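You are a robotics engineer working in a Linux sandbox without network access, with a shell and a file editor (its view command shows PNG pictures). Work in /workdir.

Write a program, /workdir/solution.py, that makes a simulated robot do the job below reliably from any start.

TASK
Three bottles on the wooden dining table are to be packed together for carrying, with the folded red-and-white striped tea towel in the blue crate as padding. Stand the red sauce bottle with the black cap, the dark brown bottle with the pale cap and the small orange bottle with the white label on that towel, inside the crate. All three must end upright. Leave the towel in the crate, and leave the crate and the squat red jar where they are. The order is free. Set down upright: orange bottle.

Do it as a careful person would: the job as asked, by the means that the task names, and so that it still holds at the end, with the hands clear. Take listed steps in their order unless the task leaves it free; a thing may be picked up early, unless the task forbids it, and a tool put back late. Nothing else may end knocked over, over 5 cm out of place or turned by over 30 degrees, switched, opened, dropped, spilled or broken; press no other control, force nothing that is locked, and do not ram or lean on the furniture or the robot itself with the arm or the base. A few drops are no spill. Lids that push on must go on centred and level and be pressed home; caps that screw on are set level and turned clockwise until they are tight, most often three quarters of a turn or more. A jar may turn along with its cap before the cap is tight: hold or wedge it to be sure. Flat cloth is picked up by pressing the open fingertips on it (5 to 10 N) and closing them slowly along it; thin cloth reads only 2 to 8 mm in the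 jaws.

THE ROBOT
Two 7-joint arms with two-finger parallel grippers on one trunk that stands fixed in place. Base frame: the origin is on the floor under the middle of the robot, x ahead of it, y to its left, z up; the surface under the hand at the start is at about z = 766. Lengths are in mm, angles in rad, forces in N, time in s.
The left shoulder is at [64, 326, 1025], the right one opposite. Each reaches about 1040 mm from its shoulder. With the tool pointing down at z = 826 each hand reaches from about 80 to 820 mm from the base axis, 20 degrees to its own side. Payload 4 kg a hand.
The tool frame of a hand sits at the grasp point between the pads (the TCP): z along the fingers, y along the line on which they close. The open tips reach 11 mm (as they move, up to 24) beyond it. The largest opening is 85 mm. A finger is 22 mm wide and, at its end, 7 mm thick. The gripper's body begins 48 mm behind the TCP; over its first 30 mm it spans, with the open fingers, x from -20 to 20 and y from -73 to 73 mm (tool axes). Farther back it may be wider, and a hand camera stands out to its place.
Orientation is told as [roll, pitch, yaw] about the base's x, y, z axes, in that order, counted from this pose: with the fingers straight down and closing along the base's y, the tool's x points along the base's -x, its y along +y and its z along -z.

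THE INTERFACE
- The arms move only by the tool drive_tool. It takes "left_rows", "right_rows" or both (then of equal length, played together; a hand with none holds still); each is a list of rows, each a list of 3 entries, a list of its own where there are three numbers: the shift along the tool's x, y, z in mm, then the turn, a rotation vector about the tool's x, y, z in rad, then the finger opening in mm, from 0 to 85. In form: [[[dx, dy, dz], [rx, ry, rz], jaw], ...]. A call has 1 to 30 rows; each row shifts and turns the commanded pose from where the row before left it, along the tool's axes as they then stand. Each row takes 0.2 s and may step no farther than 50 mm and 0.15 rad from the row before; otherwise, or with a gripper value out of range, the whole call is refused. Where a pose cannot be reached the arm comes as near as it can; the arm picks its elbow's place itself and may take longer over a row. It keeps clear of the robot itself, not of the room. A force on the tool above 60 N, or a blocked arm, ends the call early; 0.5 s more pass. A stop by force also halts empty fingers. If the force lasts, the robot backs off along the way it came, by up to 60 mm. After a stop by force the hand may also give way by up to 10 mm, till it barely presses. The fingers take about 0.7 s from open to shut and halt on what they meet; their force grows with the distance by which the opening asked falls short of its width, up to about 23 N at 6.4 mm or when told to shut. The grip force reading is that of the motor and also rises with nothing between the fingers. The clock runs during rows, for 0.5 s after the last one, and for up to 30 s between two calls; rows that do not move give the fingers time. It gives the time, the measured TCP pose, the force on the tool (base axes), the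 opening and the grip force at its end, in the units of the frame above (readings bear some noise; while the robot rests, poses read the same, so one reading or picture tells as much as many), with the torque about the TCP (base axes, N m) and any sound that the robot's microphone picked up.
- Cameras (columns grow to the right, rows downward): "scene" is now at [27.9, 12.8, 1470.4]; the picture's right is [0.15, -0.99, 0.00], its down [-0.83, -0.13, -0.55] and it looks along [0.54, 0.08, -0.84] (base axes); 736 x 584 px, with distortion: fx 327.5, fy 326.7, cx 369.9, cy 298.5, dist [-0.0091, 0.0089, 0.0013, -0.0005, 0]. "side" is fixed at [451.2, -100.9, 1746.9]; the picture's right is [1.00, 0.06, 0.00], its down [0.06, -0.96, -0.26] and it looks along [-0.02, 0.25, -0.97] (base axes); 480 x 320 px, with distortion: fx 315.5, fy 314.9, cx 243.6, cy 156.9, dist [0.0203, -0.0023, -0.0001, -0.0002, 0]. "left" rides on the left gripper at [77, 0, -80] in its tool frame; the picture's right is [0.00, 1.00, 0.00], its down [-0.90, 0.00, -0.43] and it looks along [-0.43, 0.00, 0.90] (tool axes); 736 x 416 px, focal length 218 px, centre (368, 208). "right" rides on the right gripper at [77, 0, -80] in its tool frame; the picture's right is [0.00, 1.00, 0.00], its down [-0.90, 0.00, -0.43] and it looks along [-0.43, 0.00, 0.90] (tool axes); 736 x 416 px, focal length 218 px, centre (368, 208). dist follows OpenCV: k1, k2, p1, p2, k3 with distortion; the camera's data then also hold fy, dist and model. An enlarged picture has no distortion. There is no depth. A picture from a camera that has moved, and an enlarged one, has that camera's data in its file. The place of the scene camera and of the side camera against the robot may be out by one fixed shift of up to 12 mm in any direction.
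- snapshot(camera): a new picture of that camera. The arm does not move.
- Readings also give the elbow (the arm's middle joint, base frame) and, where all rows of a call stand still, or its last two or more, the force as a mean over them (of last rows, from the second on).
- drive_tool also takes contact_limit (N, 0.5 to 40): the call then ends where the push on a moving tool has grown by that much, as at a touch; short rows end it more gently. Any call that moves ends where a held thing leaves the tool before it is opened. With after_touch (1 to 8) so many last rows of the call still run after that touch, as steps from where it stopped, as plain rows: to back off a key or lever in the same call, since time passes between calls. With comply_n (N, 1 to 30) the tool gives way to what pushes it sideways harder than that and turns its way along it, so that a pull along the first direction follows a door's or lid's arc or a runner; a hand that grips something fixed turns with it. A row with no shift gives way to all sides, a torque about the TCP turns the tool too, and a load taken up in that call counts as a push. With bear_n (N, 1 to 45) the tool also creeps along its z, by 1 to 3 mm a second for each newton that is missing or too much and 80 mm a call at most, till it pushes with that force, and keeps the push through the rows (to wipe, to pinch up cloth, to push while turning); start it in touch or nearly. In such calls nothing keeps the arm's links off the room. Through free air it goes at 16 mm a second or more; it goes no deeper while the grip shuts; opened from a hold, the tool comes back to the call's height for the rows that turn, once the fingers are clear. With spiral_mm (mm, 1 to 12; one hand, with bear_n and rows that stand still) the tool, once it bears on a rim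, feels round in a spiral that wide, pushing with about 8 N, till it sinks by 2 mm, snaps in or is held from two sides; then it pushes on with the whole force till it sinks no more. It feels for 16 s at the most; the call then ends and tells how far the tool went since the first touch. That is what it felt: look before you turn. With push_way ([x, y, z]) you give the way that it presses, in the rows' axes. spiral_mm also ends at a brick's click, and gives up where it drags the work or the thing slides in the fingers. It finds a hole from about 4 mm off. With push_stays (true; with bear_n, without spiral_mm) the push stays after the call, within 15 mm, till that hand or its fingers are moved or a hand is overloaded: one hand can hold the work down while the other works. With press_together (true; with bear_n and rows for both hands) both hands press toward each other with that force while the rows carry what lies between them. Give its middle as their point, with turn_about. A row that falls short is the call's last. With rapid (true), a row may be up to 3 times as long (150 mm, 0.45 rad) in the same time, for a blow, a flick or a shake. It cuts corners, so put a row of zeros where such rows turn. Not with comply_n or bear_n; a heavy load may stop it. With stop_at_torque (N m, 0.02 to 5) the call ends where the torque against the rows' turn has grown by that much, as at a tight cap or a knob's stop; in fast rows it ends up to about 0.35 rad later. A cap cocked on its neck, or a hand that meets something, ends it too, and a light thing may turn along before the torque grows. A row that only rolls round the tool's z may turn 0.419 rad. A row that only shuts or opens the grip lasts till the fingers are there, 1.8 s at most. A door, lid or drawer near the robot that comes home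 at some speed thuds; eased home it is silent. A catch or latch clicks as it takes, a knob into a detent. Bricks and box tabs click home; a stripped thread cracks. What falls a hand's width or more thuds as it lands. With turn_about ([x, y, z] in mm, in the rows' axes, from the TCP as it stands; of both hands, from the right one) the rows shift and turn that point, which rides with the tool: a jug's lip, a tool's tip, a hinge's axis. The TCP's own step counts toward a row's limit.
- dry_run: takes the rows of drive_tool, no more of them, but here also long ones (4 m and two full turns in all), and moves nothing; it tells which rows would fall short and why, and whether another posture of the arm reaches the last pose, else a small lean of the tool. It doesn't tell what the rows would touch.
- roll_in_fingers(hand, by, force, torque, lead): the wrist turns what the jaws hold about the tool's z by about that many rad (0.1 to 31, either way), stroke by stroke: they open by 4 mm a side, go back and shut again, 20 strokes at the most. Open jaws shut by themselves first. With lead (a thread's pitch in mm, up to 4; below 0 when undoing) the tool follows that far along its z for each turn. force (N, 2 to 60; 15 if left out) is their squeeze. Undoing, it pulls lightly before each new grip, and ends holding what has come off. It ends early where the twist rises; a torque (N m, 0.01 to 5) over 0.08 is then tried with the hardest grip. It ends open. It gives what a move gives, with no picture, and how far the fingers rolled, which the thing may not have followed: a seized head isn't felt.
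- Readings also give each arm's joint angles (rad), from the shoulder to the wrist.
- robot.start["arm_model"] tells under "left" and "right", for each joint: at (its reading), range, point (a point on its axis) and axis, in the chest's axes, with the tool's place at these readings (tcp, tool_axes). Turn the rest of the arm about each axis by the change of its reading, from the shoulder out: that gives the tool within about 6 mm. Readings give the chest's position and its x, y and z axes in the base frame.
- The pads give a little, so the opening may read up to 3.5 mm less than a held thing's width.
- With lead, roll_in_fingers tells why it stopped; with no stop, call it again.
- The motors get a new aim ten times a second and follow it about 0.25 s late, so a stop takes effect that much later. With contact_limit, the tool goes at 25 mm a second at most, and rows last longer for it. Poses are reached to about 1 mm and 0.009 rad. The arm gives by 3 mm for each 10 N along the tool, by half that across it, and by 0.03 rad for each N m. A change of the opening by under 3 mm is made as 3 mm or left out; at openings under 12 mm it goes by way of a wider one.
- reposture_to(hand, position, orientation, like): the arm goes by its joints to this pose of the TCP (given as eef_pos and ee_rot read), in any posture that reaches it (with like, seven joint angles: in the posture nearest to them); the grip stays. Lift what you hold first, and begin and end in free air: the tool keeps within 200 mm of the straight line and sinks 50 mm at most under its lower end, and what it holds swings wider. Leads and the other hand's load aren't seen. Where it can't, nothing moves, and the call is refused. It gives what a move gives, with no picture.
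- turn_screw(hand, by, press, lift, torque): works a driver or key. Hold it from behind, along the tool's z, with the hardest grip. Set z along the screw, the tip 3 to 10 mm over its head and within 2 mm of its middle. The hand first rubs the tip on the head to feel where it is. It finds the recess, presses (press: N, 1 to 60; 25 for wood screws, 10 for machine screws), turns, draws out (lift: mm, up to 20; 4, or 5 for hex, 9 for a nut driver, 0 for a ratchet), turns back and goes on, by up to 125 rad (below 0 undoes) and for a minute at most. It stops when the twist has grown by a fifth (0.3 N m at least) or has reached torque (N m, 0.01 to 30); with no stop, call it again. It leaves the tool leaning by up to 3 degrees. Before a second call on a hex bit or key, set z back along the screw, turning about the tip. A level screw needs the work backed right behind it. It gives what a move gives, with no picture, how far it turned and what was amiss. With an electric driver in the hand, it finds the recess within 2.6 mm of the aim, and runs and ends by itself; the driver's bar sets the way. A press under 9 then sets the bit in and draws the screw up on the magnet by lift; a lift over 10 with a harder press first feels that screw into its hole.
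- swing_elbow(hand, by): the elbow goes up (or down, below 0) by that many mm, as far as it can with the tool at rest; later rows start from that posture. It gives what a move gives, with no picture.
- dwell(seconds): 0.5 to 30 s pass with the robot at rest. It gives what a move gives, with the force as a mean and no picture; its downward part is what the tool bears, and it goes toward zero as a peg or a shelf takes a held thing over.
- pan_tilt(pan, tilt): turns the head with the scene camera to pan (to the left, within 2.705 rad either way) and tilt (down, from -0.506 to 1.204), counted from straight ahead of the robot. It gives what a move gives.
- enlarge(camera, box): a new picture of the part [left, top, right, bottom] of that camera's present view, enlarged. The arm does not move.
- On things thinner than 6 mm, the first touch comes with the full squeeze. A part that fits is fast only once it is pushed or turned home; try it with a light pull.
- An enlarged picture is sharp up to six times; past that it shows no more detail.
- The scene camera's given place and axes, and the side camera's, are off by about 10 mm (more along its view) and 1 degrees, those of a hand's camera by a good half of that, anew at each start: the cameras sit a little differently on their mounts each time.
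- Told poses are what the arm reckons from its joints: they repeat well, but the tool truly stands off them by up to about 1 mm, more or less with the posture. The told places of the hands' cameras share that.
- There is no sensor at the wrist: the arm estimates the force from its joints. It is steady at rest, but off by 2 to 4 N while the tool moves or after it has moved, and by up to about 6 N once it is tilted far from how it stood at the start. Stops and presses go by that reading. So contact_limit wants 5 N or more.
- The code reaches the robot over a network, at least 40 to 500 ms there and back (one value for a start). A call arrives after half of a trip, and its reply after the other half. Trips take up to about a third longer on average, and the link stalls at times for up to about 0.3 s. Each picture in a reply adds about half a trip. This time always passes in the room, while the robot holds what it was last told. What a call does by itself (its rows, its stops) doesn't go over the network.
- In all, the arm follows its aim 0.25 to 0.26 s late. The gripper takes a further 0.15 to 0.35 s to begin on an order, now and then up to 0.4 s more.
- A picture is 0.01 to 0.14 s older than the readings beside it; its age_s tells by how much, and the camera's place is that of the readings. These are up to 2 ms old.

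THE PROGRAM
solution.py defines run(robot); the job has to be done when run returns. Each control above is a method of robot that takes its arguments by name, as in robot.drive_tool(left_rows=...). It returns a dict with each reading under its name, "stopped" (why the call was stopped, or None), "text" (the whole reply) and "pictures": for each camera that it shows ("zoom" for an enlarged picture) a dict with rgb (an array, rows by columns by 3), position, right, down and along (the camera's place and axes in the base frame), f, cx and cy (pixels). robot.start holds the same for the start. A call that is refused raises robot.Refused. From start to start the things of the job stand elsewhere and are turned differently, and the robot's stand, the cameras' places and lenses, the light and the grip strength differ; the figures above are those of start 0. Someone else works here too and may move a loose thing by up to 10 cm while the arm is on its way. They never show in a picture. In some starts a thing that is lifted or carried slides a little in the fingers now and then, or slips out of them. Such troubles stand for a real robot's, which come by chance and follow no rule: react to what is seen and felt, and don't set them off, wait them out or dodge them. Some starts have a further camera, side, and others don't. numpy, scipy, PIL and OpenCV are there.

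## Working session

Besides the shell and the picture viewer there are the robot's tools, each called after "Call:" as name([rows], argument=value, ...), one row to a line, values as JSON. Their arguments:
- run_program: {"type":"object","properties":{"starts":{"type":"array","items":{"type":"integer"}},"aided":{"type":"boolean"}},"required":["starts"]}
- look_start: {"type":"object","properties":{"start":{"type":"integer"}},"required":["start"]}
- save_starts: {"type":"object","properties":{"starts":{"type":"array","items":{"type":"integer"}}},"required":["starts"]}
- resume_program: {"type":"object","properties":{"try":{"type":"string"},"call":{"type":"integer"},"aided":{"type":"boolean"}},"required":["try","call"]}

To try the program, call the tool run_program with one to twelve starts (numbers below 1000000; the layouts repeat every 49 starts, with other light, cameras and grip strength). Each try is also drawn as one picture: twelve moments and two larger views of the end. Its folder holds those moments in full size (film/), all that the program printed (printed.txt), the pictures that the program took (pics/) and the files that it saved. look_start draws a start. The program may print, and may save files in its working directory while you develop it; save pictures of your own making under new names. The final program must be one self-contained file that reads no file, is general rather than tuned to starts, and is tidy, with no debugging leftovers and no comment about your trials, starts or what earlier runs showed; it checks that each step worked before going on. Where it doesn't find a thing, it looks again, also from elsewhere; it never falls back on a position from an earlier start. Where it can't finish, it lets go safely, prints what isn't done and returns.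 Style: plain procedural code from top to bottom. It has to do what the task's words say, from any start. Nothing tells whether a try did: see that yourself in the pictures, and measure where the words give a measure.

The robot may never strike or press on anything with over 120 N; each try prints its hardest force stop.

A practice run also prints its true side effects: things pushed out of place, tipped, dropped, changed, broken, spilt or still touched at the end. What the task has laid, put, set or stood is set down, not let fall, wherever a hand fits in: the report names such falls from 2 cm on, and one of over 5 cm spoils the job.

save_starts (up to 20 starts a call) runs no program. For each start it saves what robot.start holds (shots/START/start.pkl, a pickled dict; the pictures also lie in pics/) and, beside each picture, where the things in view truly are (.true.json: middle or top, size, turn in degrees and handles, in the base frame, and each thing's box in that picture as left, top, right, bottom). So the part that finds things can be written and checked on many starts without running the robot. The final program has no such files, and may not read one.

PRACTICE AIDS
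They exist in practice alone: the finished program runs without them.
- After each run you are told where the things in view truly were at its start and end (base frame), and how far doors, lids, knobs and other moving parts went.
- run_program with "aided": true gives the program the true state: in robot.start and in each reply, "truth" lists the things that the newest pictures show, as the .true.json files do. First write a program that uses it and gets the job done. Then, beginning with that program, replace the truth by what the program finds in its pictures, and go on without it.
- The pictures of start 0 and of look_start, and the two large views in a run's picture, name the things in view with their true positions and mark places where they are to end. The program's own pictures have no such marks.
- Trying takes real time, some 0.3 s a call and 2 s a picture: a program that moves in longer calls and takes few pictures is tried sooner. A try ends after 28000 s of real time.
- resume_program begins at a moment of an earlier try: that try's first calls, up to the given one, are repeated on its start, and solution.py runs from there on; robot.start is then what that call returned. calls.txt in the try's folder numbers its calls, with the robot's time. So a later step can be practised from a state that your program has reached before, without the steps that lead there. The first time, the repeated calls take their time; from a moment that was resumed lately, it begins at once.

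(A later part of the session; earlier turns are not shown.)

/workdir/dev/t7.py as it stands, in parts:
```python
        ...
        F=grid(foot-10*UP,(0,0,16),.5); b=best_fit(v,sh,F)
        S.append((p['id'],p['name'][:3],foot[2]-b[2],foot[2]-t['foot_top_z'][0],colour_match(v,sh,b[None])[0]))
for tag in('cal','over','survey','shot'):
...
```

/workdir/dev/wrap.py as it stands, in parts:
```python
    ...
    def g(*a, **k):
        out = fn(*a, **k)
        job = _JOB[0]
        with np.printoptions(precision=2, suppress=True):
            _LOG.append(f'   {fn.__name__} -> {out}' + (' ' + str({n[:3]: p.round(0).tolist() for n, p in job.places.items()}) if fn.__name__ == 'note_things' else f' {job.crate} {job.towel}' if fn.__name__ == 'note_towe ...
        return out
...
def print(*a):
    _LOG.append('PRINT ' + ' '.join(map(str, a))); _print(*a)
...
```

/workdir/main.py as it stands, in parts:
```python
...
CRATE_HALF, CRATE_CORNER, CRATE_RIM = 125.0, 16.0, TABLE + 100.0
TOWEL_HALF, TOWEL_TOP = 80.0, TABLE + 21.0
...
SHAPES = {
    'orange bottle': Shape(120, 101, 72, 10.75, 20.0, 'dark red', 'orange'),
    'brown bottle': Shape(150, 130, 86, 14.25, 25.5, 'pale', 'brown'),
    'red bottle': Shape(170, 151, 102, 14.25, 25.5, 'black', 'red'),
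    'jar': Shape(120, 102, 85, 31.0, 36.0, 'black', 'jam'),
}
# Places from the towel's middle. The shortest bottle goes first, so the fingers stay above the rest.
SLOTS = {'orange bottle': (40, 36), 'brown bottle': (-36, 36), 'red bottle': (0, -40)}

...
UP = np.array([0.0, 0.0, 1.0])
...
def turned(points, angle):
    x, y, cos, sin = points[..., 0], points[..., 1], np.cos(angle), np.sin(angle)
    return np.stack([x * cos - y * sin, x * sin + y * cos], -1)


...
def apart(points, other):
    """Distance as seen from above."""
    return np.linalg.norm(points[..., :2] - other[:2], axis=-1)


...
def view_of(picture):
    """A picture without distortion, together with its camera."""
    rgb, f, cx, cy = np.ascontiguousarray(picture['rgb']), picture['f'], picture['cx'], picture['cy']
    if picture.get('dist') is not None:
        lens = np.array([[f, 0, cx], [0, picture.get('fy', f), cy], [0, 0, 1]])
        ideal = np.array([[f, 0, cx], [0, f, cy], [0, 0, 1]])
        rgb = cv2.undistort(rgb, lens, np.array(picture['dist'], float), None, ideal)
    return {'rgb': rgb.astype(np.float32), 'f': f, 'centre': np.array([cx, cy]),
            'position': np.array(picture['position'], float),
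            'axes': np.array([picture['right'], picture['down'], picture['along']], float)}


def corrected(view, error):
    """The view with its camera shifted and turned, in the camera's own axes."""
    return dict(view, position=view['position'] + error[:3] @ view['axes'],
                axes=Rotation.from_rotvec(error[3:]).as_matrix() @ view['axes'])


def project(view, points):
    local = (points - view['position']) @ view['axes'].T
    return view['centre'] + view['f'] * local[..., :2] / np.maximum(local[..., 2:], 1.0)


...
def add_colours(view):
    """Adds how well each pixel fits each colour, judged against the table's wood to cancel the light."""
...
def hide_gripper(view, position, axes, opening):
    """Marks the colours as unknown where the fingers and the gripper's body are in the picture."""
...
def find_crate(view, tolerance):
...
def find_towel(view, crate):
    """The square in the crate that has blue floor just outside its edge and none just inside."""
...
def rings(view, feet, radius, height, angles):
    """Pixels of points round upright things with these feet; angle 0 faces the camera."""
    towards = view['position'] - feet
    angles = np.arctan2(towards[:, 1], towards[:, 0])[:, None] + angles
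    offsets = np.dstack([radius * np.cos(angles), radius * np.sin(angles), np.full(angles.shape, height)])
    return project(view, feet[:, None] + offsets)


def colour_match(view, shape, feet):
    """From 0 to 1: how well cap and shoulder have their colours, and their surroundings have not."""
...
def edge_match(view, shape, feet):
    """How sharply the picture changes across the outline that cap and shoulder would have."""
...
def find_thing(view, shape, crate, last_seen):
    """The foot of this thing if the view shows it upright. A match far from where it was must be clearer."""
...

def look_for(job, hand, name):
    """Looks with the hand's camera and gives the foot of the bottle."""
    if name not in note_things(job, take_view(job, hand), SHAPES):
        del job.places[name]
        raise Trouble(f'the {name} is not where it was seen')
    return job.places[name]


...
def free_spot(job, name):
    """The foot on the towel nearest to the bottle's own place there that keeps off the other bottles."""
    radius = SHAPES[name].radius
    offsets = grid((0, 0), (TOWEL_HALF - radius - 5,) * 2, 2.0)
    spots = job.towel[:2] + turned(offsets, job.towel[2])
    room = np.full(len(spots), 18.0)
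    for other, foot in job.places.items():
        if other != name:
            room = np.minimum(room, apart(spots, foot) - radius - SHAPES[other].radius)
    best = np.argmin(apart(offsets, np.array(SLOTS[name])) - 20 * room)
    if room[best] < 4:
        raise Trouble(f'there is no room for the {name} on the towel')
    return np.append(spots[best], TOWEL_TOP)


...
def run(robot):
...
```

```bash
cd /workdir && cut -c1-215 runs/011_start3/log.txt | sed 's/  */ /g; s/ hot\[.*//' | grep -v "^ pic" | head -75
```

```text
 1.0 move<rise<park l [473.8, 266.0, 1129.9] rot [0.0, -0.0, 0.0] gap 60.5 Fz -0.2 q [-0.4, 0.4, -0.8, 1.3, 0.3, 1.6, 2.7]
 8.9 park<views_of_table<survey l [480.2, 449.9, 1129.9] rot [0.0, 0.0, -3.14] gap 60.5 Fz 1.5 q [-0.4, 0.3, -0.1, 1.2, 0.0, 1.6, 0.2]
 10.1 move<rise<park r [438.6, -138.3, 1130.0] rot [0.0, -0.0, 0.0] gap 60.5 Fz -0.9 q [-0.0, 0.3, -0.7, 1.3, 0.2, 1.6, 2.5]
 17.2 park<views_of_table<survey r [479.6, -449.9, 1129.6] rot [0.0, -0.0, -3.14] gap 60.5 Fz -0.7 q [-0.4, 0.3, -0.1, 1.2, 0.0, 1.6, 0.3]
 18.4 views_of_table<survey<prepare r [479.6, -449.8, 1129.7] rot [0.0, -0.0, -3.14] gap 60.5 Fz -0.6 q [-0.4, 0.3, -0.1, 1.2, 0.0, 1.6, 0.3]
 note_things -> {'jar', 'brown bottle', 'red bottle', 'orange bottle'} {'ora': [513.0, 356.0, 766.0], 'bro': [512.0, 256.0, 766.0], 'red': [353.0, -434.0, 766.0], 'jar': [637.0, 338.0, 766.0]}
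 22.2 move<views_of_crate<calibrate l [441.4, 29.4, 1107.0] rot [-0.0, -0.0, -2.87] gap 60.5 Fz -0.3 q [0.5, 0.4, -0.3, 1.1, 0.1, 1.6, -1.0]
 26.3 move<views_of_crate<calibrate l [464.7, 59.6, 1104.8] rot [-0.0, 0.0, 1.62] gap 60.5 Fz 1.0 q [0.2, 0.5, -0.7, 1.1, 0.3, 1.6, 0.7]
 29.2 move<views_of_crate<calibrate l [362.9, 110.2, 1071.2] rot [0.0, 0.45, 2.52] gap 60.5 Fz -1.3 q [-0.1, -0.2, -0.6, 2.0, -0.2, 0.8, 0.2]
 note_things -> {'brown bottle', 'red bottle'} {'ora': [513.0, 356.0, 766.0], 'bro': [523.0, 249.0, 766.0], 'red': [351.0, -432.0, 766.0], 'jar': [637.0, 338.0, 766.0]}
 note_things -> {'brown bottle'} {'ora': [513.0, 356.0, 766.0], 'bro': [520.0, 249.0, 766.0], 'red': [351.0, -432.0, 766.0], 'jar': [637.0, 338.0, 766.0]}
 note_things -> {'jar', 'brown bottle', 'orange bottle'} {'ora': [526.0, 351.0, 766.0], 'bro': [522.0, 250.0, 766.0], 'red': [351.0, -432.0, 766.0], 'jar': [650.0, 330.0, 766.0]}
 note_towel -> True [470.08 30.47 1.57] [470.08 30.47 0. ]
 calibrate -> None [ -7.27 2.53 -15.2 0.01 0. -0.01]
 30.9 move<rise<park l [363.0, 109.4, 1130.4] rot [0.0, 0.45, 2.52] gap 60.5 Fz -1.2 q [-0.2, -0.2, -0.6, 1.8, -0.2, 1.0, 0.2]
 33.3 park<views_of_crate<calibrate l [479.7, 450.3, 1129.6] rot [0.0, -0.0, 3.14] gap 60.5 Fz 0.8 q [-0.4, 0.3, -0.2, 1.2, 0.1, 1.6, 0.2]
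 36.3 move<views_of_crate<calibrate r [474.4, 6.1, 1107.8] rot [0.0, 0.0, -1.53] gap 60.5 Fz -0.7 q [0.4, 0.6, -0.5, 0.9, 0.3, 1.7, 0.8]
 39.6 move<views_of_crate<calibrate r [445.0, 34.4, 1106.7] rot [-0.0, 0.0, 2.96] gap 60.5 Fz -0.6 q [0.7, 0.6, -0.2, 0.9, 0.1, 1.7, -1.0]
 42.4 move<views_of_crate<calibrate r [375.9, -53.9, 1071.4] rot [0.0, 0.45, -2.42] gap 60.0 Fz 1.4 q [0.4, -0.0, -0.3, 1.9, -0.0, 0.8, 0.0]
 note_things -> set() {'ora': [526.0, 351.0, 766.0], 'bro': [522.0, 250.0, 766.0], 'red': [351.0, -432.0, 766.0], 'jar': [650.0, 330.0, 766.0]}
 note_things -> {'jar', 'brown bottle'} {'ora': [526.0, 351.0, 766.0], 'bro': [524.0, 250.0, 766.0], 'red': [351.0, -432.0, 766.0], 'jar': [656.0, 326.0, 766.0]}
 note_things -> set() {'ora': [526.0, 351.0, 766.0], 'bro': [524.0, 250.0, 766.0], 'red': [351.0, -432.0, 766.0], 'jar': [656.0, 326.0, 766.0]}
 note_towel -> True [469.36 31.22 1.56] [469.36 31.22 0. ]
 calibrate -> None [ 2.68 5.66 1.21 0. 0. -0. ]
 44.0 move<rise<park r [374.7, -53.9, 1130.5] rot [0.0, 0.45, -2.42] gap 60.5 Fz 0.5 q [0.4, -0.1, -0.3, 1.7, -0.0, 1.0, 0.0]
 46.9 park<pack r [480.4, -450.5, 1129.9] rot [-0.0, 0.0, 3.14] gap 60.5 Fz -1.3 q [-0.4, 0.3, -0.1, 1.2, 0.0, 1.6, 0.3]
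 choose_attitude -> (np.float64(-0.6959984996240317), 0.0)
 49.3 move<hover_over<pack l [527.2, 352.2, 1031.5] rot [-0.0, 0.0, 2.45] gap 60.5 Fz 0.4 q [-0.3, 0.4, -0.4, 1.4, 0.2, 1.3, 0.6]
 note_things -> {'jar', 'brown bottle', 'orange bottle'} {'ora': [525.0, 350.0, 766.0], 'bro': [522.0, 250.0, 766.0], 'red': [351.0, -432.0, 766.0], 'jar': [650.0, 330.0, 766.0]}
 54.9 move<grasp<pack l [525.0, 349.1, 929.5] rot [-0.0, 0.0, 2.45] gap 60.5 Fz 1.7 q [-0.3, 0.5, -0.4, 1.6, 0.2, 1.1, 0.6]
 note_things -> {'jar', 'brown bottle', 'orange bottle'} {'ora': [524.0, 351.0, 766.0], 'bro': [520.0, 249.0, 766.0], 'red': [351.0, -432.0, 766.0], 'jar': [651.0, 330.0, 766.0]}
 57.4 move<grasp<pack l [523.4, 351.3, 883.3] rot [0.0, 0.01, 2.45] gap 60.5 Fz 3.1 q [-0.3, 0.6, -0.4, 1.7, 0.2, 0.9, 0.5]
 note_things -> {'brown bottle', 'orange bottle'} {'ora': [524.0, 351.0, 766.0], 'bro': [520.0, 248.0, 766.0], 'red': [351.0, -432.0, 766.0], 'jar': [651.0, 330.0, 766.0]}
 59.2 set_opening<grasp<pack l [523.8, 351.4, 884.0] rot [0.01, 0.0, 2.45] gap 21.1 Fz 1.8 q [-0.3, 0.6, -0.4, 1.7, 0.2, 0.9, 0.5]
 60.3 move<lift<pack l [524.0, 351.2, 928.5] rot [0.0, -0.0, 2.44] gap 21.1 Fz -1.9 q [-0.3, 0.5, -0.4, 1.6, 0.2, 1.1, 0.6]
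 slide_in_fingers -> 0.5
 62.3 move<rise<lift l [523.1, 350.9, 1087.8] rot [0.0, -0.0, 2.44] gap 21.1 Fz -1.5 q [-0.3, 0.4, -0.4, 1.3, 0.2, 1.5, 0.6]
 choose_attitude -> (np.float64(-0.6959984996240317), 0.0)
 64.9 move<carry<pack l [510.0, 66.2, 1088.4] rot [0.0, 0.0, 2.45] gap 21.1 Fz -1.2 q [0.3, 0.5, -0.4, 1.0, 0.2, 1.6, 0.0]
 note_towel -> True [469.59 30.21 1.57] [469.59 30.21 0. ]
 note_things -> set() {'ora': [524.0, 351.0, 766.0], 'bro': [520.0, 248.0, 766.0], 'red': [351.0, -432.0, 766.0], 'jar': [651.0, 330.0, 766.0]}
 66.0 move<set_down<pack l [508.5, 64.9, 1088.9] rot [0.0, 0.0, 2.45] gap 21.1 Fz -0.9 q [0.3, 0.5, -0.4, 1.0, 0.2, 1.6, 0.0]
 67.8 move<set_down<pack l [507.8, 65.4, 934.3] rot [0.0, 0.0, 2.45] gap 21.1 Fz -0.1 q [0.3, 0.6, -0.4, 1.4, 0.3, 1.2, -0.0]
 70.0 move<set_down<pack l [508.2, 65.2, 905.0] rot [-0.0, -0.0, 2.45] gap 21.1 Fz 2.4 q [0.3, 0.7, -0.4, 1.4, 0.3, 1.1, -0.1] stopped in row 8 (left hand): the force on the tool changed by as m
 71.4 set_opening<set_down<pack l [508.2, 65.1, 905.0] rot [-0.0, -0.0, 2.45] gap 60.0 Fz 1.7 q [0.3, 0.7, -0.4, 1.4, 0.3, 1.1, -0.1]
 72.9 move<rise<set_down l [508.5, 64.9, 1031.2] rot [-0.0, -0.0, 2.45] gap 60.0 Fz -0.2 q [0.3, 0.6, -0.4, 1.2, 0.2, 1.4, -0.0]
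 note_things -> {'orange bottle'} {'ora': [508.0, 68.0, 787.0], 'bro': [520.0, 248.0, 766.0], 'red': [351.0, -432.0, 766.0], 'jar': [651.0, 330.0, 766.0]}
 choose_attitude -> (np.float64(-0.16834752913029136), 0.0)
 74.8 move<hover_over<pack l [520.7, 249.8, 1030.2] rot [0.0, -0.0, 2.97] gap 60.0 Fz 0.7 q [-0.0, 0.4, -0.3, 1.4, 0.1, 1.3, -0.1]
 note_things -> {'jar', 'brown bottle', 'orange bottle'} {'ora': [508.0, 66.0, 787.0], 'bro': [522.0, 250.0, 766.0], 'red': [351.0, -432.0, 766.0], 'jar': [650.0, 330.0, 766.0]}
 78.4 move<grasp<pack l [522.9, 249.9, 959.2] rot [-0.0, -0.01, 2.97] gap 60.0 Fz 1.8 q [0.0, 0.5, -0.3, 1.5, 0.1, 1.1, -0.1]
 note_things -> {'jar', 'brown bottle', 'orange bottle'} {'ora': [507.0, 64.0, 787.0], 'bro': [522.0, 250.0, 766.0], 'red': [351.0, -432.0, 766.0], 'jar': [651.0, 330.0, 766.0]}
 81.0 move<grasp<pack l [521.7, 249.4, 913.6] rot [0.0, 0.0, 2.97] gap 60.0 Fz 0.8 q [-0.0, 0.5, -0.3, 1.6, 0.2, 1.0, -0.1]
 note_things -> {'jar', 'brown bottle', 'orange bottle'} {'ora': [507.0, 64.0, 787.0], 'bro': [520.0, 249.0, 766.0], 'red': [351.0, -432.0, 766.0], 'jar': [650.0, 330.0, 766.0]}
 83.1 set_opening<grasp<pack l [521.7, 249.3, 914.1] rot [0.0, 0.0, 2.97] gap 27.1 Fz 1.0 q [-0.0, 0.5, -0.3, 1.6, 0.2, 1.0, -0.1]
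 84.0 move<lift<pack l [521.2, 249.1, 959.1] rot [0.0, 0.0, 2.97] gap 27.1 Fz -5.2 q [-0.0, 0.5, -0.3, 1.6, 0.1, 1.1, -0.1]
 slide_in_fingers -> -0.5
 85.9 move<rise<lift l [522.2, 248.9, 1118.2] rot [0.0, 0.0, 2.97] gap 27.1 Fz -4.2 q [-0.0, 0.4, -0.3, 1.2, 0.1, 1.6, -0.1]
 choose_attitude -> (np.float64(-0.16834752913029136), 0.0)
 88.0 move<carry<pack l [434.0, 66.1, 1118.9] rot [0.0, 0.0, 2.97] gap 27.1 Fz -4.0 q [0.4, 0.4, -0.4, 1.2, 0.1, 1.6, -0.6]
 note_towel -> True [469.46 30.01 1.57] [472.46 30.01 0. ]
 note_things -> {'orange bottle'} {'ora': [510.0, 65.0, 787.0], 'bro': [520.0, 249.0, 766.0], 'red': [351.0, -432.0, 766.0], 'jar': [650.0, 330.0, 766.0]}
 89.0 move<set_down<pack l [437.1, 67.6, 1119.3] rot [0.0, -0.01, 2.97] gap 27.1 Fz -4.1 q [0.4, 0.4, -0.4, 1.2, 0.1, 1.6, -0.5]
 90.8 move<set_down<pack l [437.1, 66.7, 964.7] rot [0.0, 0.0, 2.97] gap 27.1 Fz -3.4 q [0.4, 0.5, -0.4, 1.6, 0.2, 1.1, -0.6]
 93.1 move<set_down<pack l [437.5, 66.7, 935.1] rot [0.0, 0.0, 2.97] gap 27.1 Fz -1.8 q [0.4, 0.5, -0.4, 1.6, 0.2, 1.1, -0.6] stopped in row 9 (left hand): the force on the tool changed by as mu
 94.5 set_opening<set_down<pack l [437.5, 66.7, 935.2] rot [0.0, 0.0, 2.97] gap 60.5 Fz 0.7 q [0.4, 0.5, -0.4, 1.6, 0.2, 1.1, -0.6]
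 95.8 move<rise<set_down l [437.9, 66.3, 1030.9] rot [0.0, 0.0, 2.97] gap 60.5 Fz -1.3 q [0.4, 0.4, -0.4, 1.4, 0.1, 1.3, -0.6]
 note_things -> {'brown bottle', 'orange bottle'} {'ora': [510.0, 66.0, 787.0], 'bro': [438.0, 67.0, 787.0], 'red': [351.0, -432.0, 766.0], 'jar': [650.0, 330.0, 766.0]}
 97.4 move<rise<park l [437.7, 65.1, 1129.3] rot [0.0, 0.0, 2.97] gap 60.5 Fz 0.8 q [0.4, 0.4, -0.4, 1.1, 0.1, 1.6, -0.5]
 100.5 park<pack l [480.3, 449.9, 1130.4] rot [0.0, 0.0, 3.14] gap 60.5 Fz -0.1 q [-0.4, 0.3, -0.1, 1.2, 0.0, 1.6, 0.3]
 choose_attitude -> (np.float64(-0.3553296591911227), 0.0)
 101.9 move<hover_over<pack r [350.2, -432.3, 1030.3] rot [-0.0, 0.0, 2.78] gap 60.5 Fz -0.6 q [-0.4, 0.0, -0.0, 1.9, -0.0, 1.2, -0.0]
 note_things -> {'red bottle'} {'ora': [510.0, 66.0, 787.0], 'bro': [438.0, 67.0, 787.0], 'red': [352.0, -434.0, 766.0], 'jar': [650.0, 330.0, 766.0]}
 104.7 move<grasp<pack r [352.9, -434.0, 978.7] rot [-0.0, -0.0, 2.79] gap 60.5 Fz -0.2 q [-0.4, 0.1, -0.0, 2.0, 0.0, 1.1, -0.0]
 note_things -> {'red bottle'} {'ora': [510.0, 66.0, 787.0], 'bro': [438.0, 67.0, 787.0], 'red': [352.0, -434.0, 766.0], 'jar': [650.0, 330.0, 766.0]}
```

View /workdir/runs/011_start3/film.png

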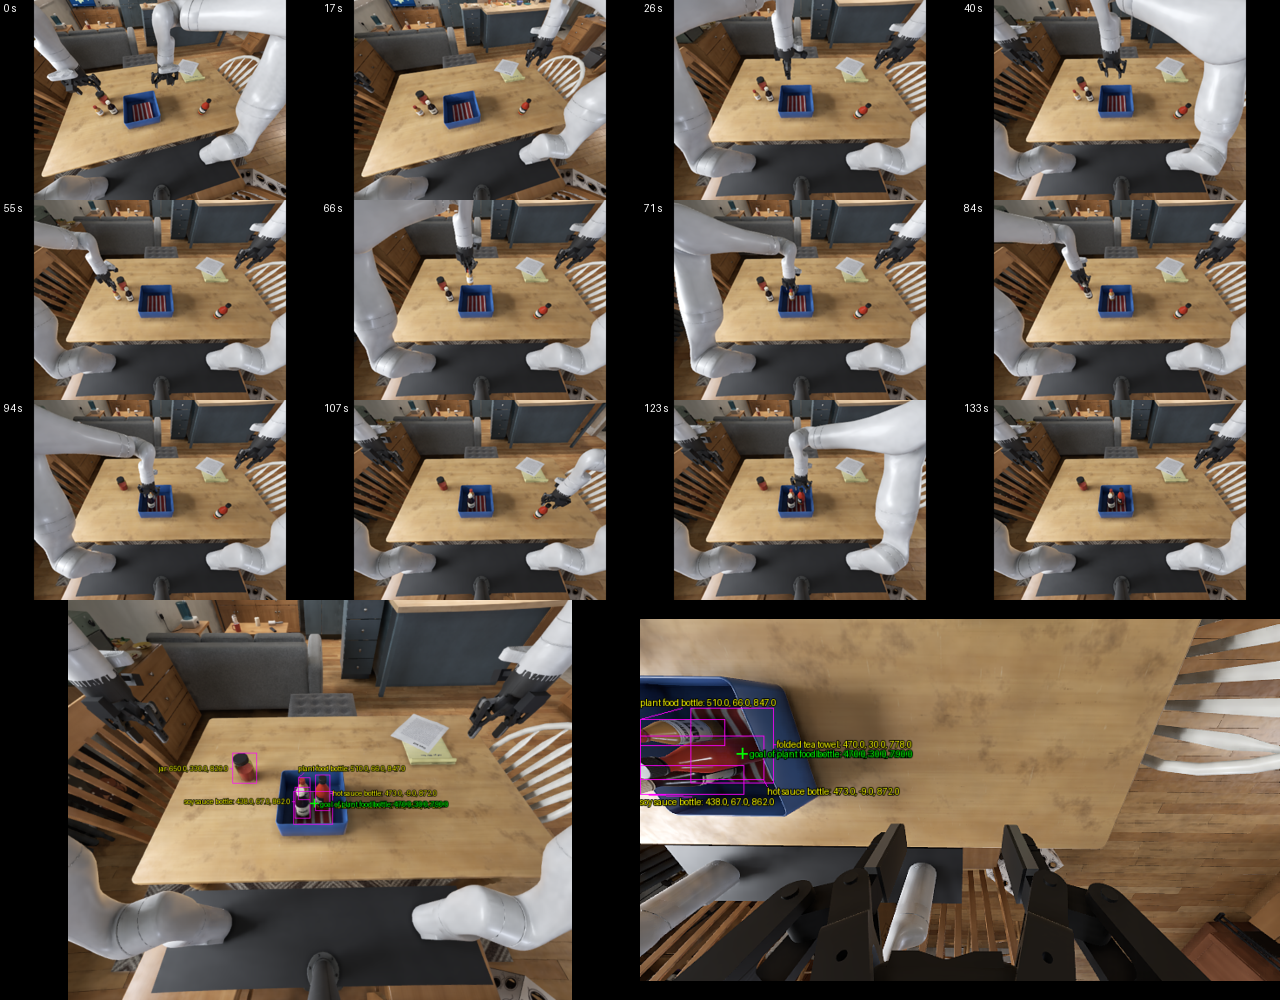

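```bash
cd /workdir && python3 - <<'E'
s=open('main.py').read()
s=s.replace("{'orange bottle': (40, 36), 'brown bottle': (-36, 36), 'red bottle': (0, -40)}","{'orange bottle': (34, 16), 'brown bottle': (-28, 24), 'red bottle': (0, -37)}")
s=s.replace("room = np.full(len(spots), 18.0)","room = np.full(len(spots), 14.0)")
open('main.py','w').write(s)
E
cat main.py dev/wrap.py > solution.py
```

```text
(no output)
```

Call:
run_program(starts=[49,53,60,65,80,82,85,86], aided=true)

```text
start 49: the program ran to its end; ended at 141 s after 95 calls; force stops 0; side effects: none; picture: runs/012_start49/film.png
truly, at the start (base frame, mm): hot sauce bottle middle [588.0, -167.0, 851.0], turned 73.0 degrees; folded tea towel middle [470.0, 30.0, 778.0], turned 90.0 degrees; soy sauce bottle middle [244.0, 242.0, 841.0], turned -138.0 degrees; plant food bottle middle [650.0, 173.0, 826.0], turned 56.0 degrees; jar middle [650.0, 330.0, 826.0], turned 90.0 degrees; recycling crate middle [470.0, 30.0, 816.0], turned 90.0 degrees
truly, at the end (base frame, mm): hot sauce bottle middle [469.0, -7.0, 872.0], turned 35.0 degrees; folded tea towel middle [470.0, 30.0, 778.0], turned 90.0 degrees; soy sauce bottle middle [447.0, 55.0, 862.0], turned -142.0 degrees; plant food bottle middle [505.0, 46.0, 847.0], turned 55.0 degrees; jar middle [650.0, 330.0, 826.0], turned 90.0 degrees
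All three bottles stand upright on the towel.

start 53: the program ran to its end; ended at 170 s after 98 calls; force stops 0; side effects: none; picture: runs/012_start53/film.png
truly, at the start (base frame, mm): hot sauce bottle middle [473.0, -152.0, 851.0], turned 63.0 degrees; folded tea towel middle [470.0, 30.0, 778.0], turned 90.0 degrees; soy sauce bottle middle [290.0, 352.0, 841.0], turned -109.0 degrees; plant food bottle middle [708.0, 260.0, 826.0], turned -1.0 degrees; recycling crate middle [470.0, 30.0, 816.0], turned 90.0 degrees; jar middle [650.0, 330.0, 826.0], turned 90.0 degrees
truly, at the end (base frame, mm): hot sauce bottle middle [497.0, -20.0, 872.0], turned 19.0 degrees; folded tea towel middle [470.0, 30.0, 778.0], turned 90.0 degrees; soy sauce bottle middle [441.0, 57.0, 862.0], turned -110.0 degrees; plant food bottle middle [505.0, 45.0, 847.0], turned -1.0 degrees; jar middle [650.0, 330.0, 826.0], turned 90.0 degrees
All three bottles stand upright on the towel.

start 60: the program ran to its end; ended at 174 s after 107 calls; force stops 0; side effects: none; picture: runs/012_start60/film.png
truly, at the start (base frame, mm): hot sauce bottle middle [451.0, -322.0, 851.0], turned -45.0 degrees; folded tea towel middle [470.0, 30.0, 778.0], turned 90.0 degrees; soy sauce bottle middle [259.0, 104.0, 841.0], turned -56.0 degrees; plant food bottle middle [654.0, 126.0, 826.0], turned -134.0 degrees; recycling crate middle [470.0, 30.0, 816.0], turned 90.0 degrees; jar middle [650.0, 330.0, 826.0], turned 90.0 degrees
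truly, at the end (base frame, mm): hot sauce bottle middle [470.0, -7.0, 872.0], turned -73.0 degrees; folded tea towel middle [470.0, 30.0, 778.0], turned 90.0 degrees; soy sauce bottle middle [442.0, 54.0, 862.0], turned -42.0 degrees; plant food bottle middle [505.0, 46.0, 847.0], turned -135.0 degrees; jar middle [650.0, 330.0, 826.0], turned 90.0 degrees
Trying again: stopped in row 2 (left hand): the held thing left the tool; the commanded pose is now the measured one.
All three bottles stand upright on the towel.

start 65: the program ran to its end; ended at 175 s after 98 calls; force stops 0; side effects: none; picture: runs/012_start65/film.png
truly, at the start (base frame, mm): hot sauce bottle middle [553.0, -189.0, 851.0], turned 32.0 degrees; folded tea towel middle [470.0, 30.0, 778.0], turned 90.0 degrees; soy sauce bottle middle [309.0, 395.0, 841.0], turned -45.0 degrees; plant food bottle middle [256.0, 219.0, 826.0], turned 14.0 degrees; recycling crate middle [470.0, 30.0, 816.0], turned 90.0 degrees; jar middle [650.0, 330.0, 826.0], turned 90.0 degrees
truly, at the end (base frame, mm): hot sauce bottle middle [479.0, -19.0, 872.0], turned -14.0 degrees; folded tea towel middle [470.0, 30.0, 778.0], turned 90.0 degrees; soy sauce bottle middle [443.0, 55.0, 862.0], turned -45.0 degrees; plant food bottle middle [505.0, 45.0, 847.0], turned 15.0 degrees; jar middle [650.0, 330.0, 826.0], turned 90.0 degrees
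All three bottles stand upright on the towel.

start 80: the program ran to its end; ended at 131 s after 95 calls; force stops 0; side effects: none; picture: runs/012_start80/film.png
truly, at the start (base frame, mm): hot sauce bottle middle [276.0, 5.0, 851.0], turned -88.0 degrees; folded tea towel middle [470.0, 30.0, 778.0], turned 90.0 degrees; soy sauce bottle middle [239.0, 120.0, 841.0], turned 98.0 degrees; plant food bottle middle [659.0, 136.0, 826.0], turned 111.0 degrees; jar middle [650.0, 330.0, 826.0], turned 90.0 degrees; recycling crate middle [470.0, 30.0, 816.0], turned 90.0 degrees
truly, at the end (base frame, mm): hot sauce bottle middle [469.0, -6.0, 872.0], turned -85.0 degrees; folded tea towel middle [470.0, 30.0, 778.0], turned 90.0 degrees; soy sauce bottle middle [444.0, 55.0, 862.0], turned 118.0 degrees; plant food bottle middle [504.0, 45.0, 847.0], turned 115.0 degrees; jar middle [650.0, 330.0, 826.0], turned 90.0 degrees
All three bottles stand upright on the towel.

start 82: the program ran to its end; ended at 175 s after 98 calls; force stops 0; side effects: none; picture: runs/012_start82/film.png
truly, at the start (base frame, mm): hot sauce bottle middle [428.0, -260.0, 851.0], turned 109.0 degrees; folded tea towel middle [470.0, 30.0, 778.0], turned 90.0 degrees; soy sauce bottle middle [292.0, 52.0, 841.0], turned 77.0 degrees; plant food bottle middle [684.0, 217.0, 826.0], turned 12.0 degrees; recycling crate middle [470.0, 30.0, 816.0], turned 90.0 degrees; jar middle [650.0, 330.0, 826.0], turned 90.0 degrees
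truly, at the end (base frame, mm): hot sauce bottle middle [476.0, -8.0, 872.0], turned 66.0 degrees; folded tea towel middle [470.0, 30.0, 778.0], turned 90.0 degrees; soy sauce bottle middle [441.0, 56.0, 862.0], turned 92.0 degrees; plant food bottle middle [506.0, 49.0, 847.0], turned 12.0 degrees; jar middle [650.0, 330.0, 826.0], turned 90.0 degrees
All three bottles stand upright on the towel.

start 85: the program ran to its end; ended at 157 s after 95 calls; force stops 0; side effects: none; picture: runs/012_start85/film.png
truly, at the start (base frame, mm): hot sauce bottle middle [397.0, -245.0, 851.0], turned -11.0 degrees; folded tea towel middle [470.0, 30.0, 778.0], turned 90.0 degrees; soy sauce bottle middle [594.0, 224.0, 841.0], turned -173.0 degrees; plant food bottle middle [731.0, 308.0, 826.0], turned -123.0 degrees; recycling crate middle [470.0, 30.0, 816.0], turned 90.0 degrees; jar middle [650.0, 330.0, 826.0], turned 90.0 degrees
truly, at the end (base frame, mm): hot sauce bottle middle [471.0, -5.0, 872.0], turned -12.0 degrees; folded tea towel middle [470.0, 30.0, 778.0], turned 90.0 degrees; soy sauce bottle middle [441.0, 55.0, 862.0], turned -174.0 degrees; plant food bottle middle [506.0, 51.0, 847.0], turned -120.0 degrees; jar middle [650.0, 330.0, 826.0], turned 90.0 degrees
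All three bottles stand upright on the towel.

start 86: the program ran to its end; ended at 171 s after 95 calls; force stops 0; side effects: none; picture: runs/012_start86/film.png
truly, at the start (base frame, mm): hot sauce bottle middle [313.0, -401.0, 851.0], turned 90.0 degrees; folded tea towel middle [470.0, 30.0, 778.0], turned 90.0 degrees; soy sauce bottle middle [322.0, 270.0, 841.0], turned 78.0 degrees; plant food bottle middle [639.0, 99.0, 826.0], turned -25.0 degrees; recycling crate middle [470.0, 30.0, 816.0], turned 90.0 degrees; jar middle [650.0, 330.0, 826.0], turned 90.0 degrees
truly, at the end (base frame, mm): hot sauce bottle middle [475.0, -8.0, 872.0], turned 76.0 degrees; folded tea towel middle [470.0, 30.0, 778.0], turned 90.0 degrees; soy sauce bottle middle [442.0, 55.0, 862.0], turned 78.0 degrees; plant food bottle middle [505.0, 45.0, 847.0], turned -25.0 degrees; jar middle [650.0, 330.0, 826.0], turned 90.0 degrees
All three bottles stand upright on the towel.
```

```bash
cd /workdir; for s in 53 65 82; do echo == $s; grep -v "^   pic" runs/012_start$s/log.txt | sed 's/  */ /g' | grep -A3 "move<carry" | tail -4 | cut -c1-200; grep "pic.*carry" runs/012_start$s/log.txt | tail -1; done
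cat > dev/lib.py <<'E'
import sys,pickle,glob; sys.path.insert(0,'/workdir')
from main import *
np.set_printoptions(precision=2,suppress=True,linewidth=170)
N={'hot':'red bottle','soy':'brown bottle','pla':'orange bottle','jar':'jar'}
def load(run):
    d=pickle.load(open(f'/workdir/runs/{run}/dev.pkl','rb'))
    for i,p in enumerate(d['pics']):
        p['id']=f'{run[9:]}:{i}'; p['err']=d['errors'][p['cam']]
    return d['pics']
def mk(p):
    p=dict(p)
    if p['rgb'].ndim<3: p['rgb']=cv2.imdecode(p['rgb'],1)
    v=corrected(view_of(p),p['err']); add_colours(v)
    if p['cam']!='scene':
        s=p['state']; h=p['cam']
        hide_gripper(v,np.array(s[h+'_eef_pos']),Rotation.from_euler('xyz',s[h+'_ee_rot']).as_matrix()@np.diag([-1.,1,-1]),s[h+'_finger_gap'])
    return v
def bgr(v):
    im=v['rgb'].astype(np.uint8)[:,:,::-1].copy(); m=np.isnan(v['colours']['red']); im[m,1]=np.minimum(im[m,1].astype(int)+30,255); return im
def draw(im,v,n,foot,col=(0,255,0)):
    sh=SHAPES[n]; a=np.linspace(0,2*np.pi,24)
    for r,h in((sh.cap_radius,sh.height),(sh.radius,sh.shoulder),(sh.radius,0)): cv2.polylines(im,[rings(v,np.array([foot],float),r,h,a)[0].round().astype(np.int32)],True,col)
def draw_sq(im,v,sq,half,z,col=(0,255,255)):
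    c=sq[:2]+turned(np.array([[1,1],[1,-1],[-1,-1],[-1,1.]])*half,sq[2]); cv2.polylines(im,[project(v,np.c_[c,np.full(4,z)]).round().astype(np.int32)],True,col)
E
cat > dev/t9.py <<'E'
from lib import *
ims=[]
for r in sys.argv[1:]:
    P=load(r); p=[p for p in P if 'carry' in p['tag']][-1]; v=mk(p); im=bgr(v)
    c=find_crate(v,2.5); t=find_towel(v,c); draw_sq(im,v,c,125,CRATE_RIM); draw_sq(im,v,t,80,TOWEL_TOP); print(c,t)
    ims.append(cv2.resize(im[60:380,200:540],None,fx=1.6,fy=1.6))
cv2.imwrite('view/z.png',np.hstack(ims))
E
python3 dev/t9.py 012_start53 012_start65 012_start82 2>&1 | grep -v Warn
```

```text
== 53
 150.4 move<carry<pack r [494.5, -20.1, 1140.2] rot [0.0, -0.0, 2.79] gap 27.1 Fz -2.9 q [0.6, 0.6, -0.2, 0.8, 0.1, 1.8, -1.0] hot[493, -20, 1058]/0 soy[441, 57, 862]/0 pla[505, 45, 847]/0
 note_towel -> True [470.97 30.88 0. ] [473.97 30.88 0. ]
 note_things -> {'orange bottle'} {'ora': [506.0, 48.0, 787.0], 'bro': [456.0, 32.0, 787.0], 'red': [474.0, -152.0, 766.0], 'jar': [641.0, 326.0, 766.0]}
 152.2 move<set_down<pack r [498.9, -19.0, 1139.8] rot [-0.0, 0.0, 2.79] gap 27.1 Fz -3.9 q [0.6, 0.6, -0.2, 0.8, 0.1, 1.8, -1.0] hot[498, -19, 1057]/1 soy[441, 57, 862]/0 pla[505, 45, 847]/0
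   pic 24 take_view<carry<pack
== 65
 155.1 move<carry<pack r [478.0, -17.2, 1138.5] rot [0.01, 0.0, 2.67] gap 27.3 Fz -3.2 q [0.6, 0.5, -0.1, 0.8, 0.1, 1.8, -1.1] hot[479, -18, 1056]/1 soy[443, 55, 862]/0 pla[505, 45, 847]/0
 note_towel -> True [469.76 30.64 1.56] [472.76 30.64 0. ]
 note_things -> {'orange bottle'} {'ora': [504.0, 47.0, 787.0], 'bro': [453.0, 44.0, 787.0], 'red': [552.0, -188.0, 766.0], 'jar': [651.0, 326.0, 766.0]}
 157.0 move<set_down<pack r [477.9, -15.9, 1138.6] rot [-0.0, -0.0, 2.66] gap 27.3 Fz -2.9 q [0.6, 0.5, -0.1, 0.8, 0.0, 1.8, -1.1] hot[479, -17, 1056]/0 soy[443, 55, 862]/0 pla[505, 45, 847]/0
   pic 24 take_view<carry<pack
== 82
 154.2 move<carry<pack r [468.8, -6.8, 1140.3] rot [0.0, -0.0, 2.57] gap 26.8 Fz -3.7 q [0.5, 0.5, -0.3, 0.8, 0.1, 1.8, -1.3] hot[471, -8, 1057]/0 soy[441, 56, 862]/0 pla[506, 49, 847]/0
 note_towel -> True [469.89 30.62 1.57] [472.89 30.62 0. ]
 note_things -> {'orange bottle'} {'ora': [505.0, 52.0, 787.0], 'bro': [441.0, 56.0, 787.0], 'red': [427.0, -260.0, 766.0], 'jar': [647.0, 320.0, 766.0]}
 156.1 move<set_down<pack r [473.1, -6.5, 1140.9] rot [-0.0, 0.0, 2.57] gap 26.8 Fz -3.7 q [0.5, 0.6, -0.3, 0.8, 0.1, 1.8, -1.3] hot[476, -7, 1058]/1 soy[441, 56, 862]/0 pla[506, 49, 847]/0
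   pic 24 take_view<carry<pack
[470.97  30.88   0.  ] [473.97  30.88   0.  ]
[469.76  30.64   1.56] [472.76  30.64   0.  ]
[469.89  30.62   1.57] [472.89  30.62   0.  ]
```

View /workdir/view/z.png

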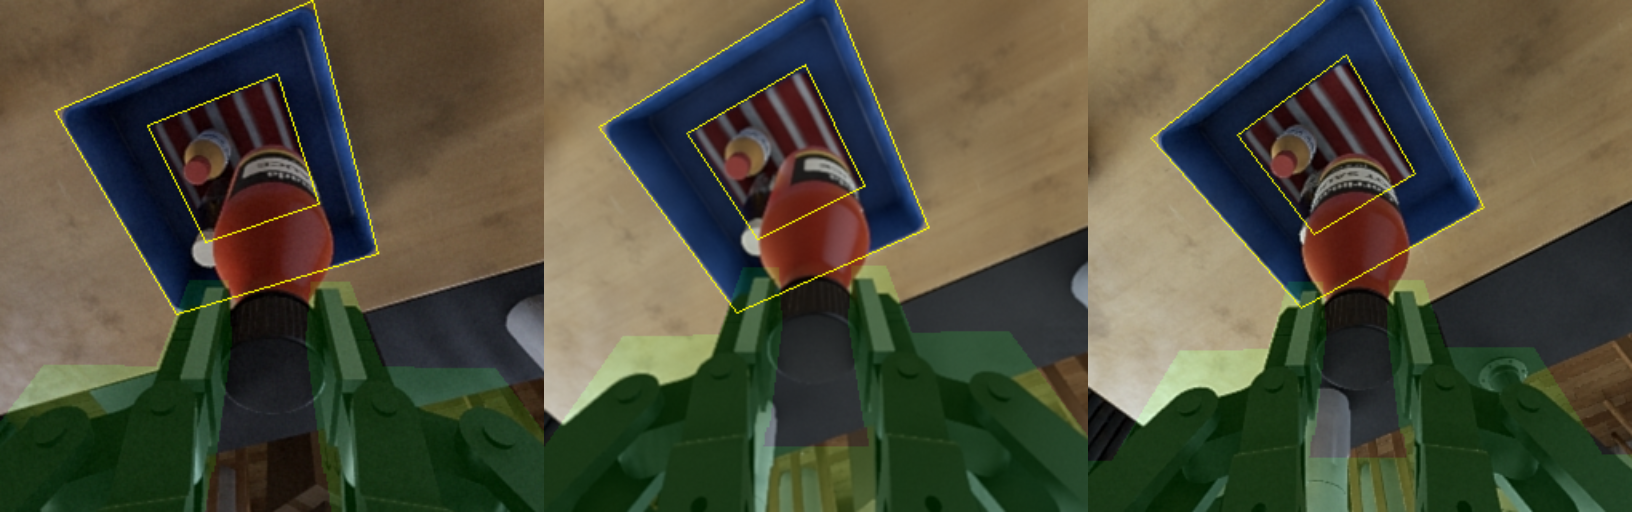

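```bash
cd /workdir && cat > dev/t10.py <<'E'
from lib import *
R=[]; crate=np.array([470,30,0.])
for r in [g.split('/')[-1] for a in sys.argv[1:] for g in sorted(glob.glob(f'/workdir/runs/{a}*'))]:
    for p in load(r):
        if p['cam']=='scene' or 'slide' in p['tag']: continue
        v=mk(p)
        for t in p['truth']:
            n=N.get(t['name'][:3])
            if not n or t['foot_top_z'][0]>800 or ('carry' in p['tag'] and (t['foot_top_z'][0]<780 or n==p['name'])): continue
            true=np.r_[t['centre'][:2],t['foot_top_z'][0]]
            f=find_thing(v,SHAPES[n],crate,true)
            target=(n==p['name'] and 'look_for' in p['tag'])
            if f is None:
                if target: print('MISSED',p['id'],p['tag'],n)
                continue
            d=apart(true,v['position']); ang=np.degrees(np.arctan2(d,v['position'][2]-true[2]-SHAPES[n].height))
            R.append((p['id'],p['tag'].split('<')[1:],n,apart(f,true),d,ang,colour_match(v,SHAPES[n],f[None])[0],edge_match(v,SHAPES[n],f[None])[0],true[2],target,f,r))
pickle.dump(R,open('/workdir/dev/R.pkl','wb'))
A=np.array([r[3:10] for r in R],float)
print('target',A[A[:,6]>0][:,0].max(),np.percentile(A[A[:,6]>0][:,0],[50,90,99]),'min score',np.sort(A[A[:,6]>0][:,3])[:6])
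for lo in range(0,90,10):
    m=(A[:,2]>=lo)&(A[:,2]<lo+10)
    if m.any(): print(lo,m.sum(),np.percentile(A[m,0],[50,90]),np.sort(A[m,0])[-5:])
ims=[]
for r in sorted([r for r in R if r[5]<60],key=lambda r:-r[3])[:16]:
    p=load(r[11])[int(r[0].split(':')[1])]; v=mk(p); im=bgr(v); draw(im,v,r[2],r[10])
    c=project(v,r[10]+80*UP); im=cv2.warpAffine(im,np.array([[1.5,0,110-1.5*c[0]],[0,1.5,110-1.5*c[1]]]),(220,220))
    cv2.putText(im,'%s e%.0f a%.0f s%.2f/%.2f'%(r[0],r[3],r[5],r[6],r[7]),(2,12),0,.42,(0,255,255)); ims.append(im)
cv2.imwrite('/workdir/view/z.png',np.vstack([np.hstack(ims[:8]),np.hstack(ims[8:])]))
E
python3 dev/t10.py 012 2>&1 | grep -v Warn
```

```text
target 3.5 [1.5  2.69 3.16] min score [0.34 0.42 0.46 0.47 0.52 0.53]
0 24 [1.12 2.42] [1.8  2.24 2.5  2.5  2.69]
10 42 [1.58 2.68] [2.69 2.83 3.04 3.5  3.81]
20 68 [1.46 2.73] [3.04 3.16 3.54 3.64 4.03]
30 41 [1.8 3.2] [3.2  3.61 3.81 3.81 4.03]
40 72 [2.39 4.72] [5.52 5.7  5.83 5.85 8.86]
50 42 [ 5.  12.8] [12.81 14.23 19.65 21.97 26.77]
60 10 [12.05 47.39] [ 12.59  14.87  24.35  28.99 213.  ]
```

View /workdir/view/z.png

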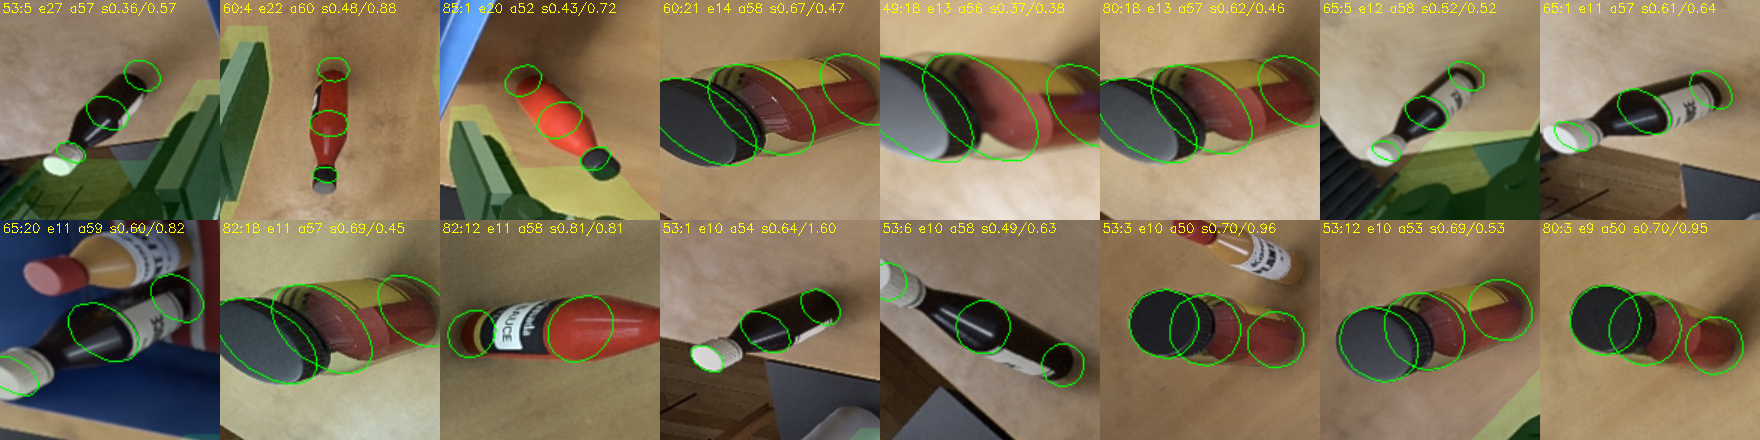

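```bash
cd /workdir && cat > dev/t11.py <<'E'
from lib import *
R=pickle.load(open('/workdir/dev/R.pkl','rb')); ims=[]
for r in sorted([r for r in R if r[9]],key=lambda r:r[6])[:16]:
    p=load(r[11])[int(r[0].split(':')[1])]; v=mk(p); im=bgr(v); sh=SHAPES[r[2]]
    m=np.nan_to_num(np.dstack([v['colours'][sh.cap_colour],v['colours'][sh.body_colour],np.isnan(v['colours']['red'])*.3])*255).astype(np.uint8)
    draw(im,v,r[2],r[10]); c=project(v,r[10]+(sh.neck-10)*UP); M=np.array([[1.2,0,110-1.2*c[0]],[0,1.2,100-1.2*c[1]]])
    im=np.vstack([cv2.warpAffine(x,M,(220,200)) for x in(im,m)])
    cv2.putText(im,'%s %s s%.2f/%.2f'%(r[0],r[1][1][:5],r[6],r[7]),(2,12),0,.42,(0,255,255)); ims.append(im)
cv2.imwrite('/workdir/view/z.png',np.vstack([np.hstack(ims[:8]),np.hstack(ims[8:])]))
E
python3 dev/t11.py 2>&1 | grep -v Warn
```

```text
(no output)
```

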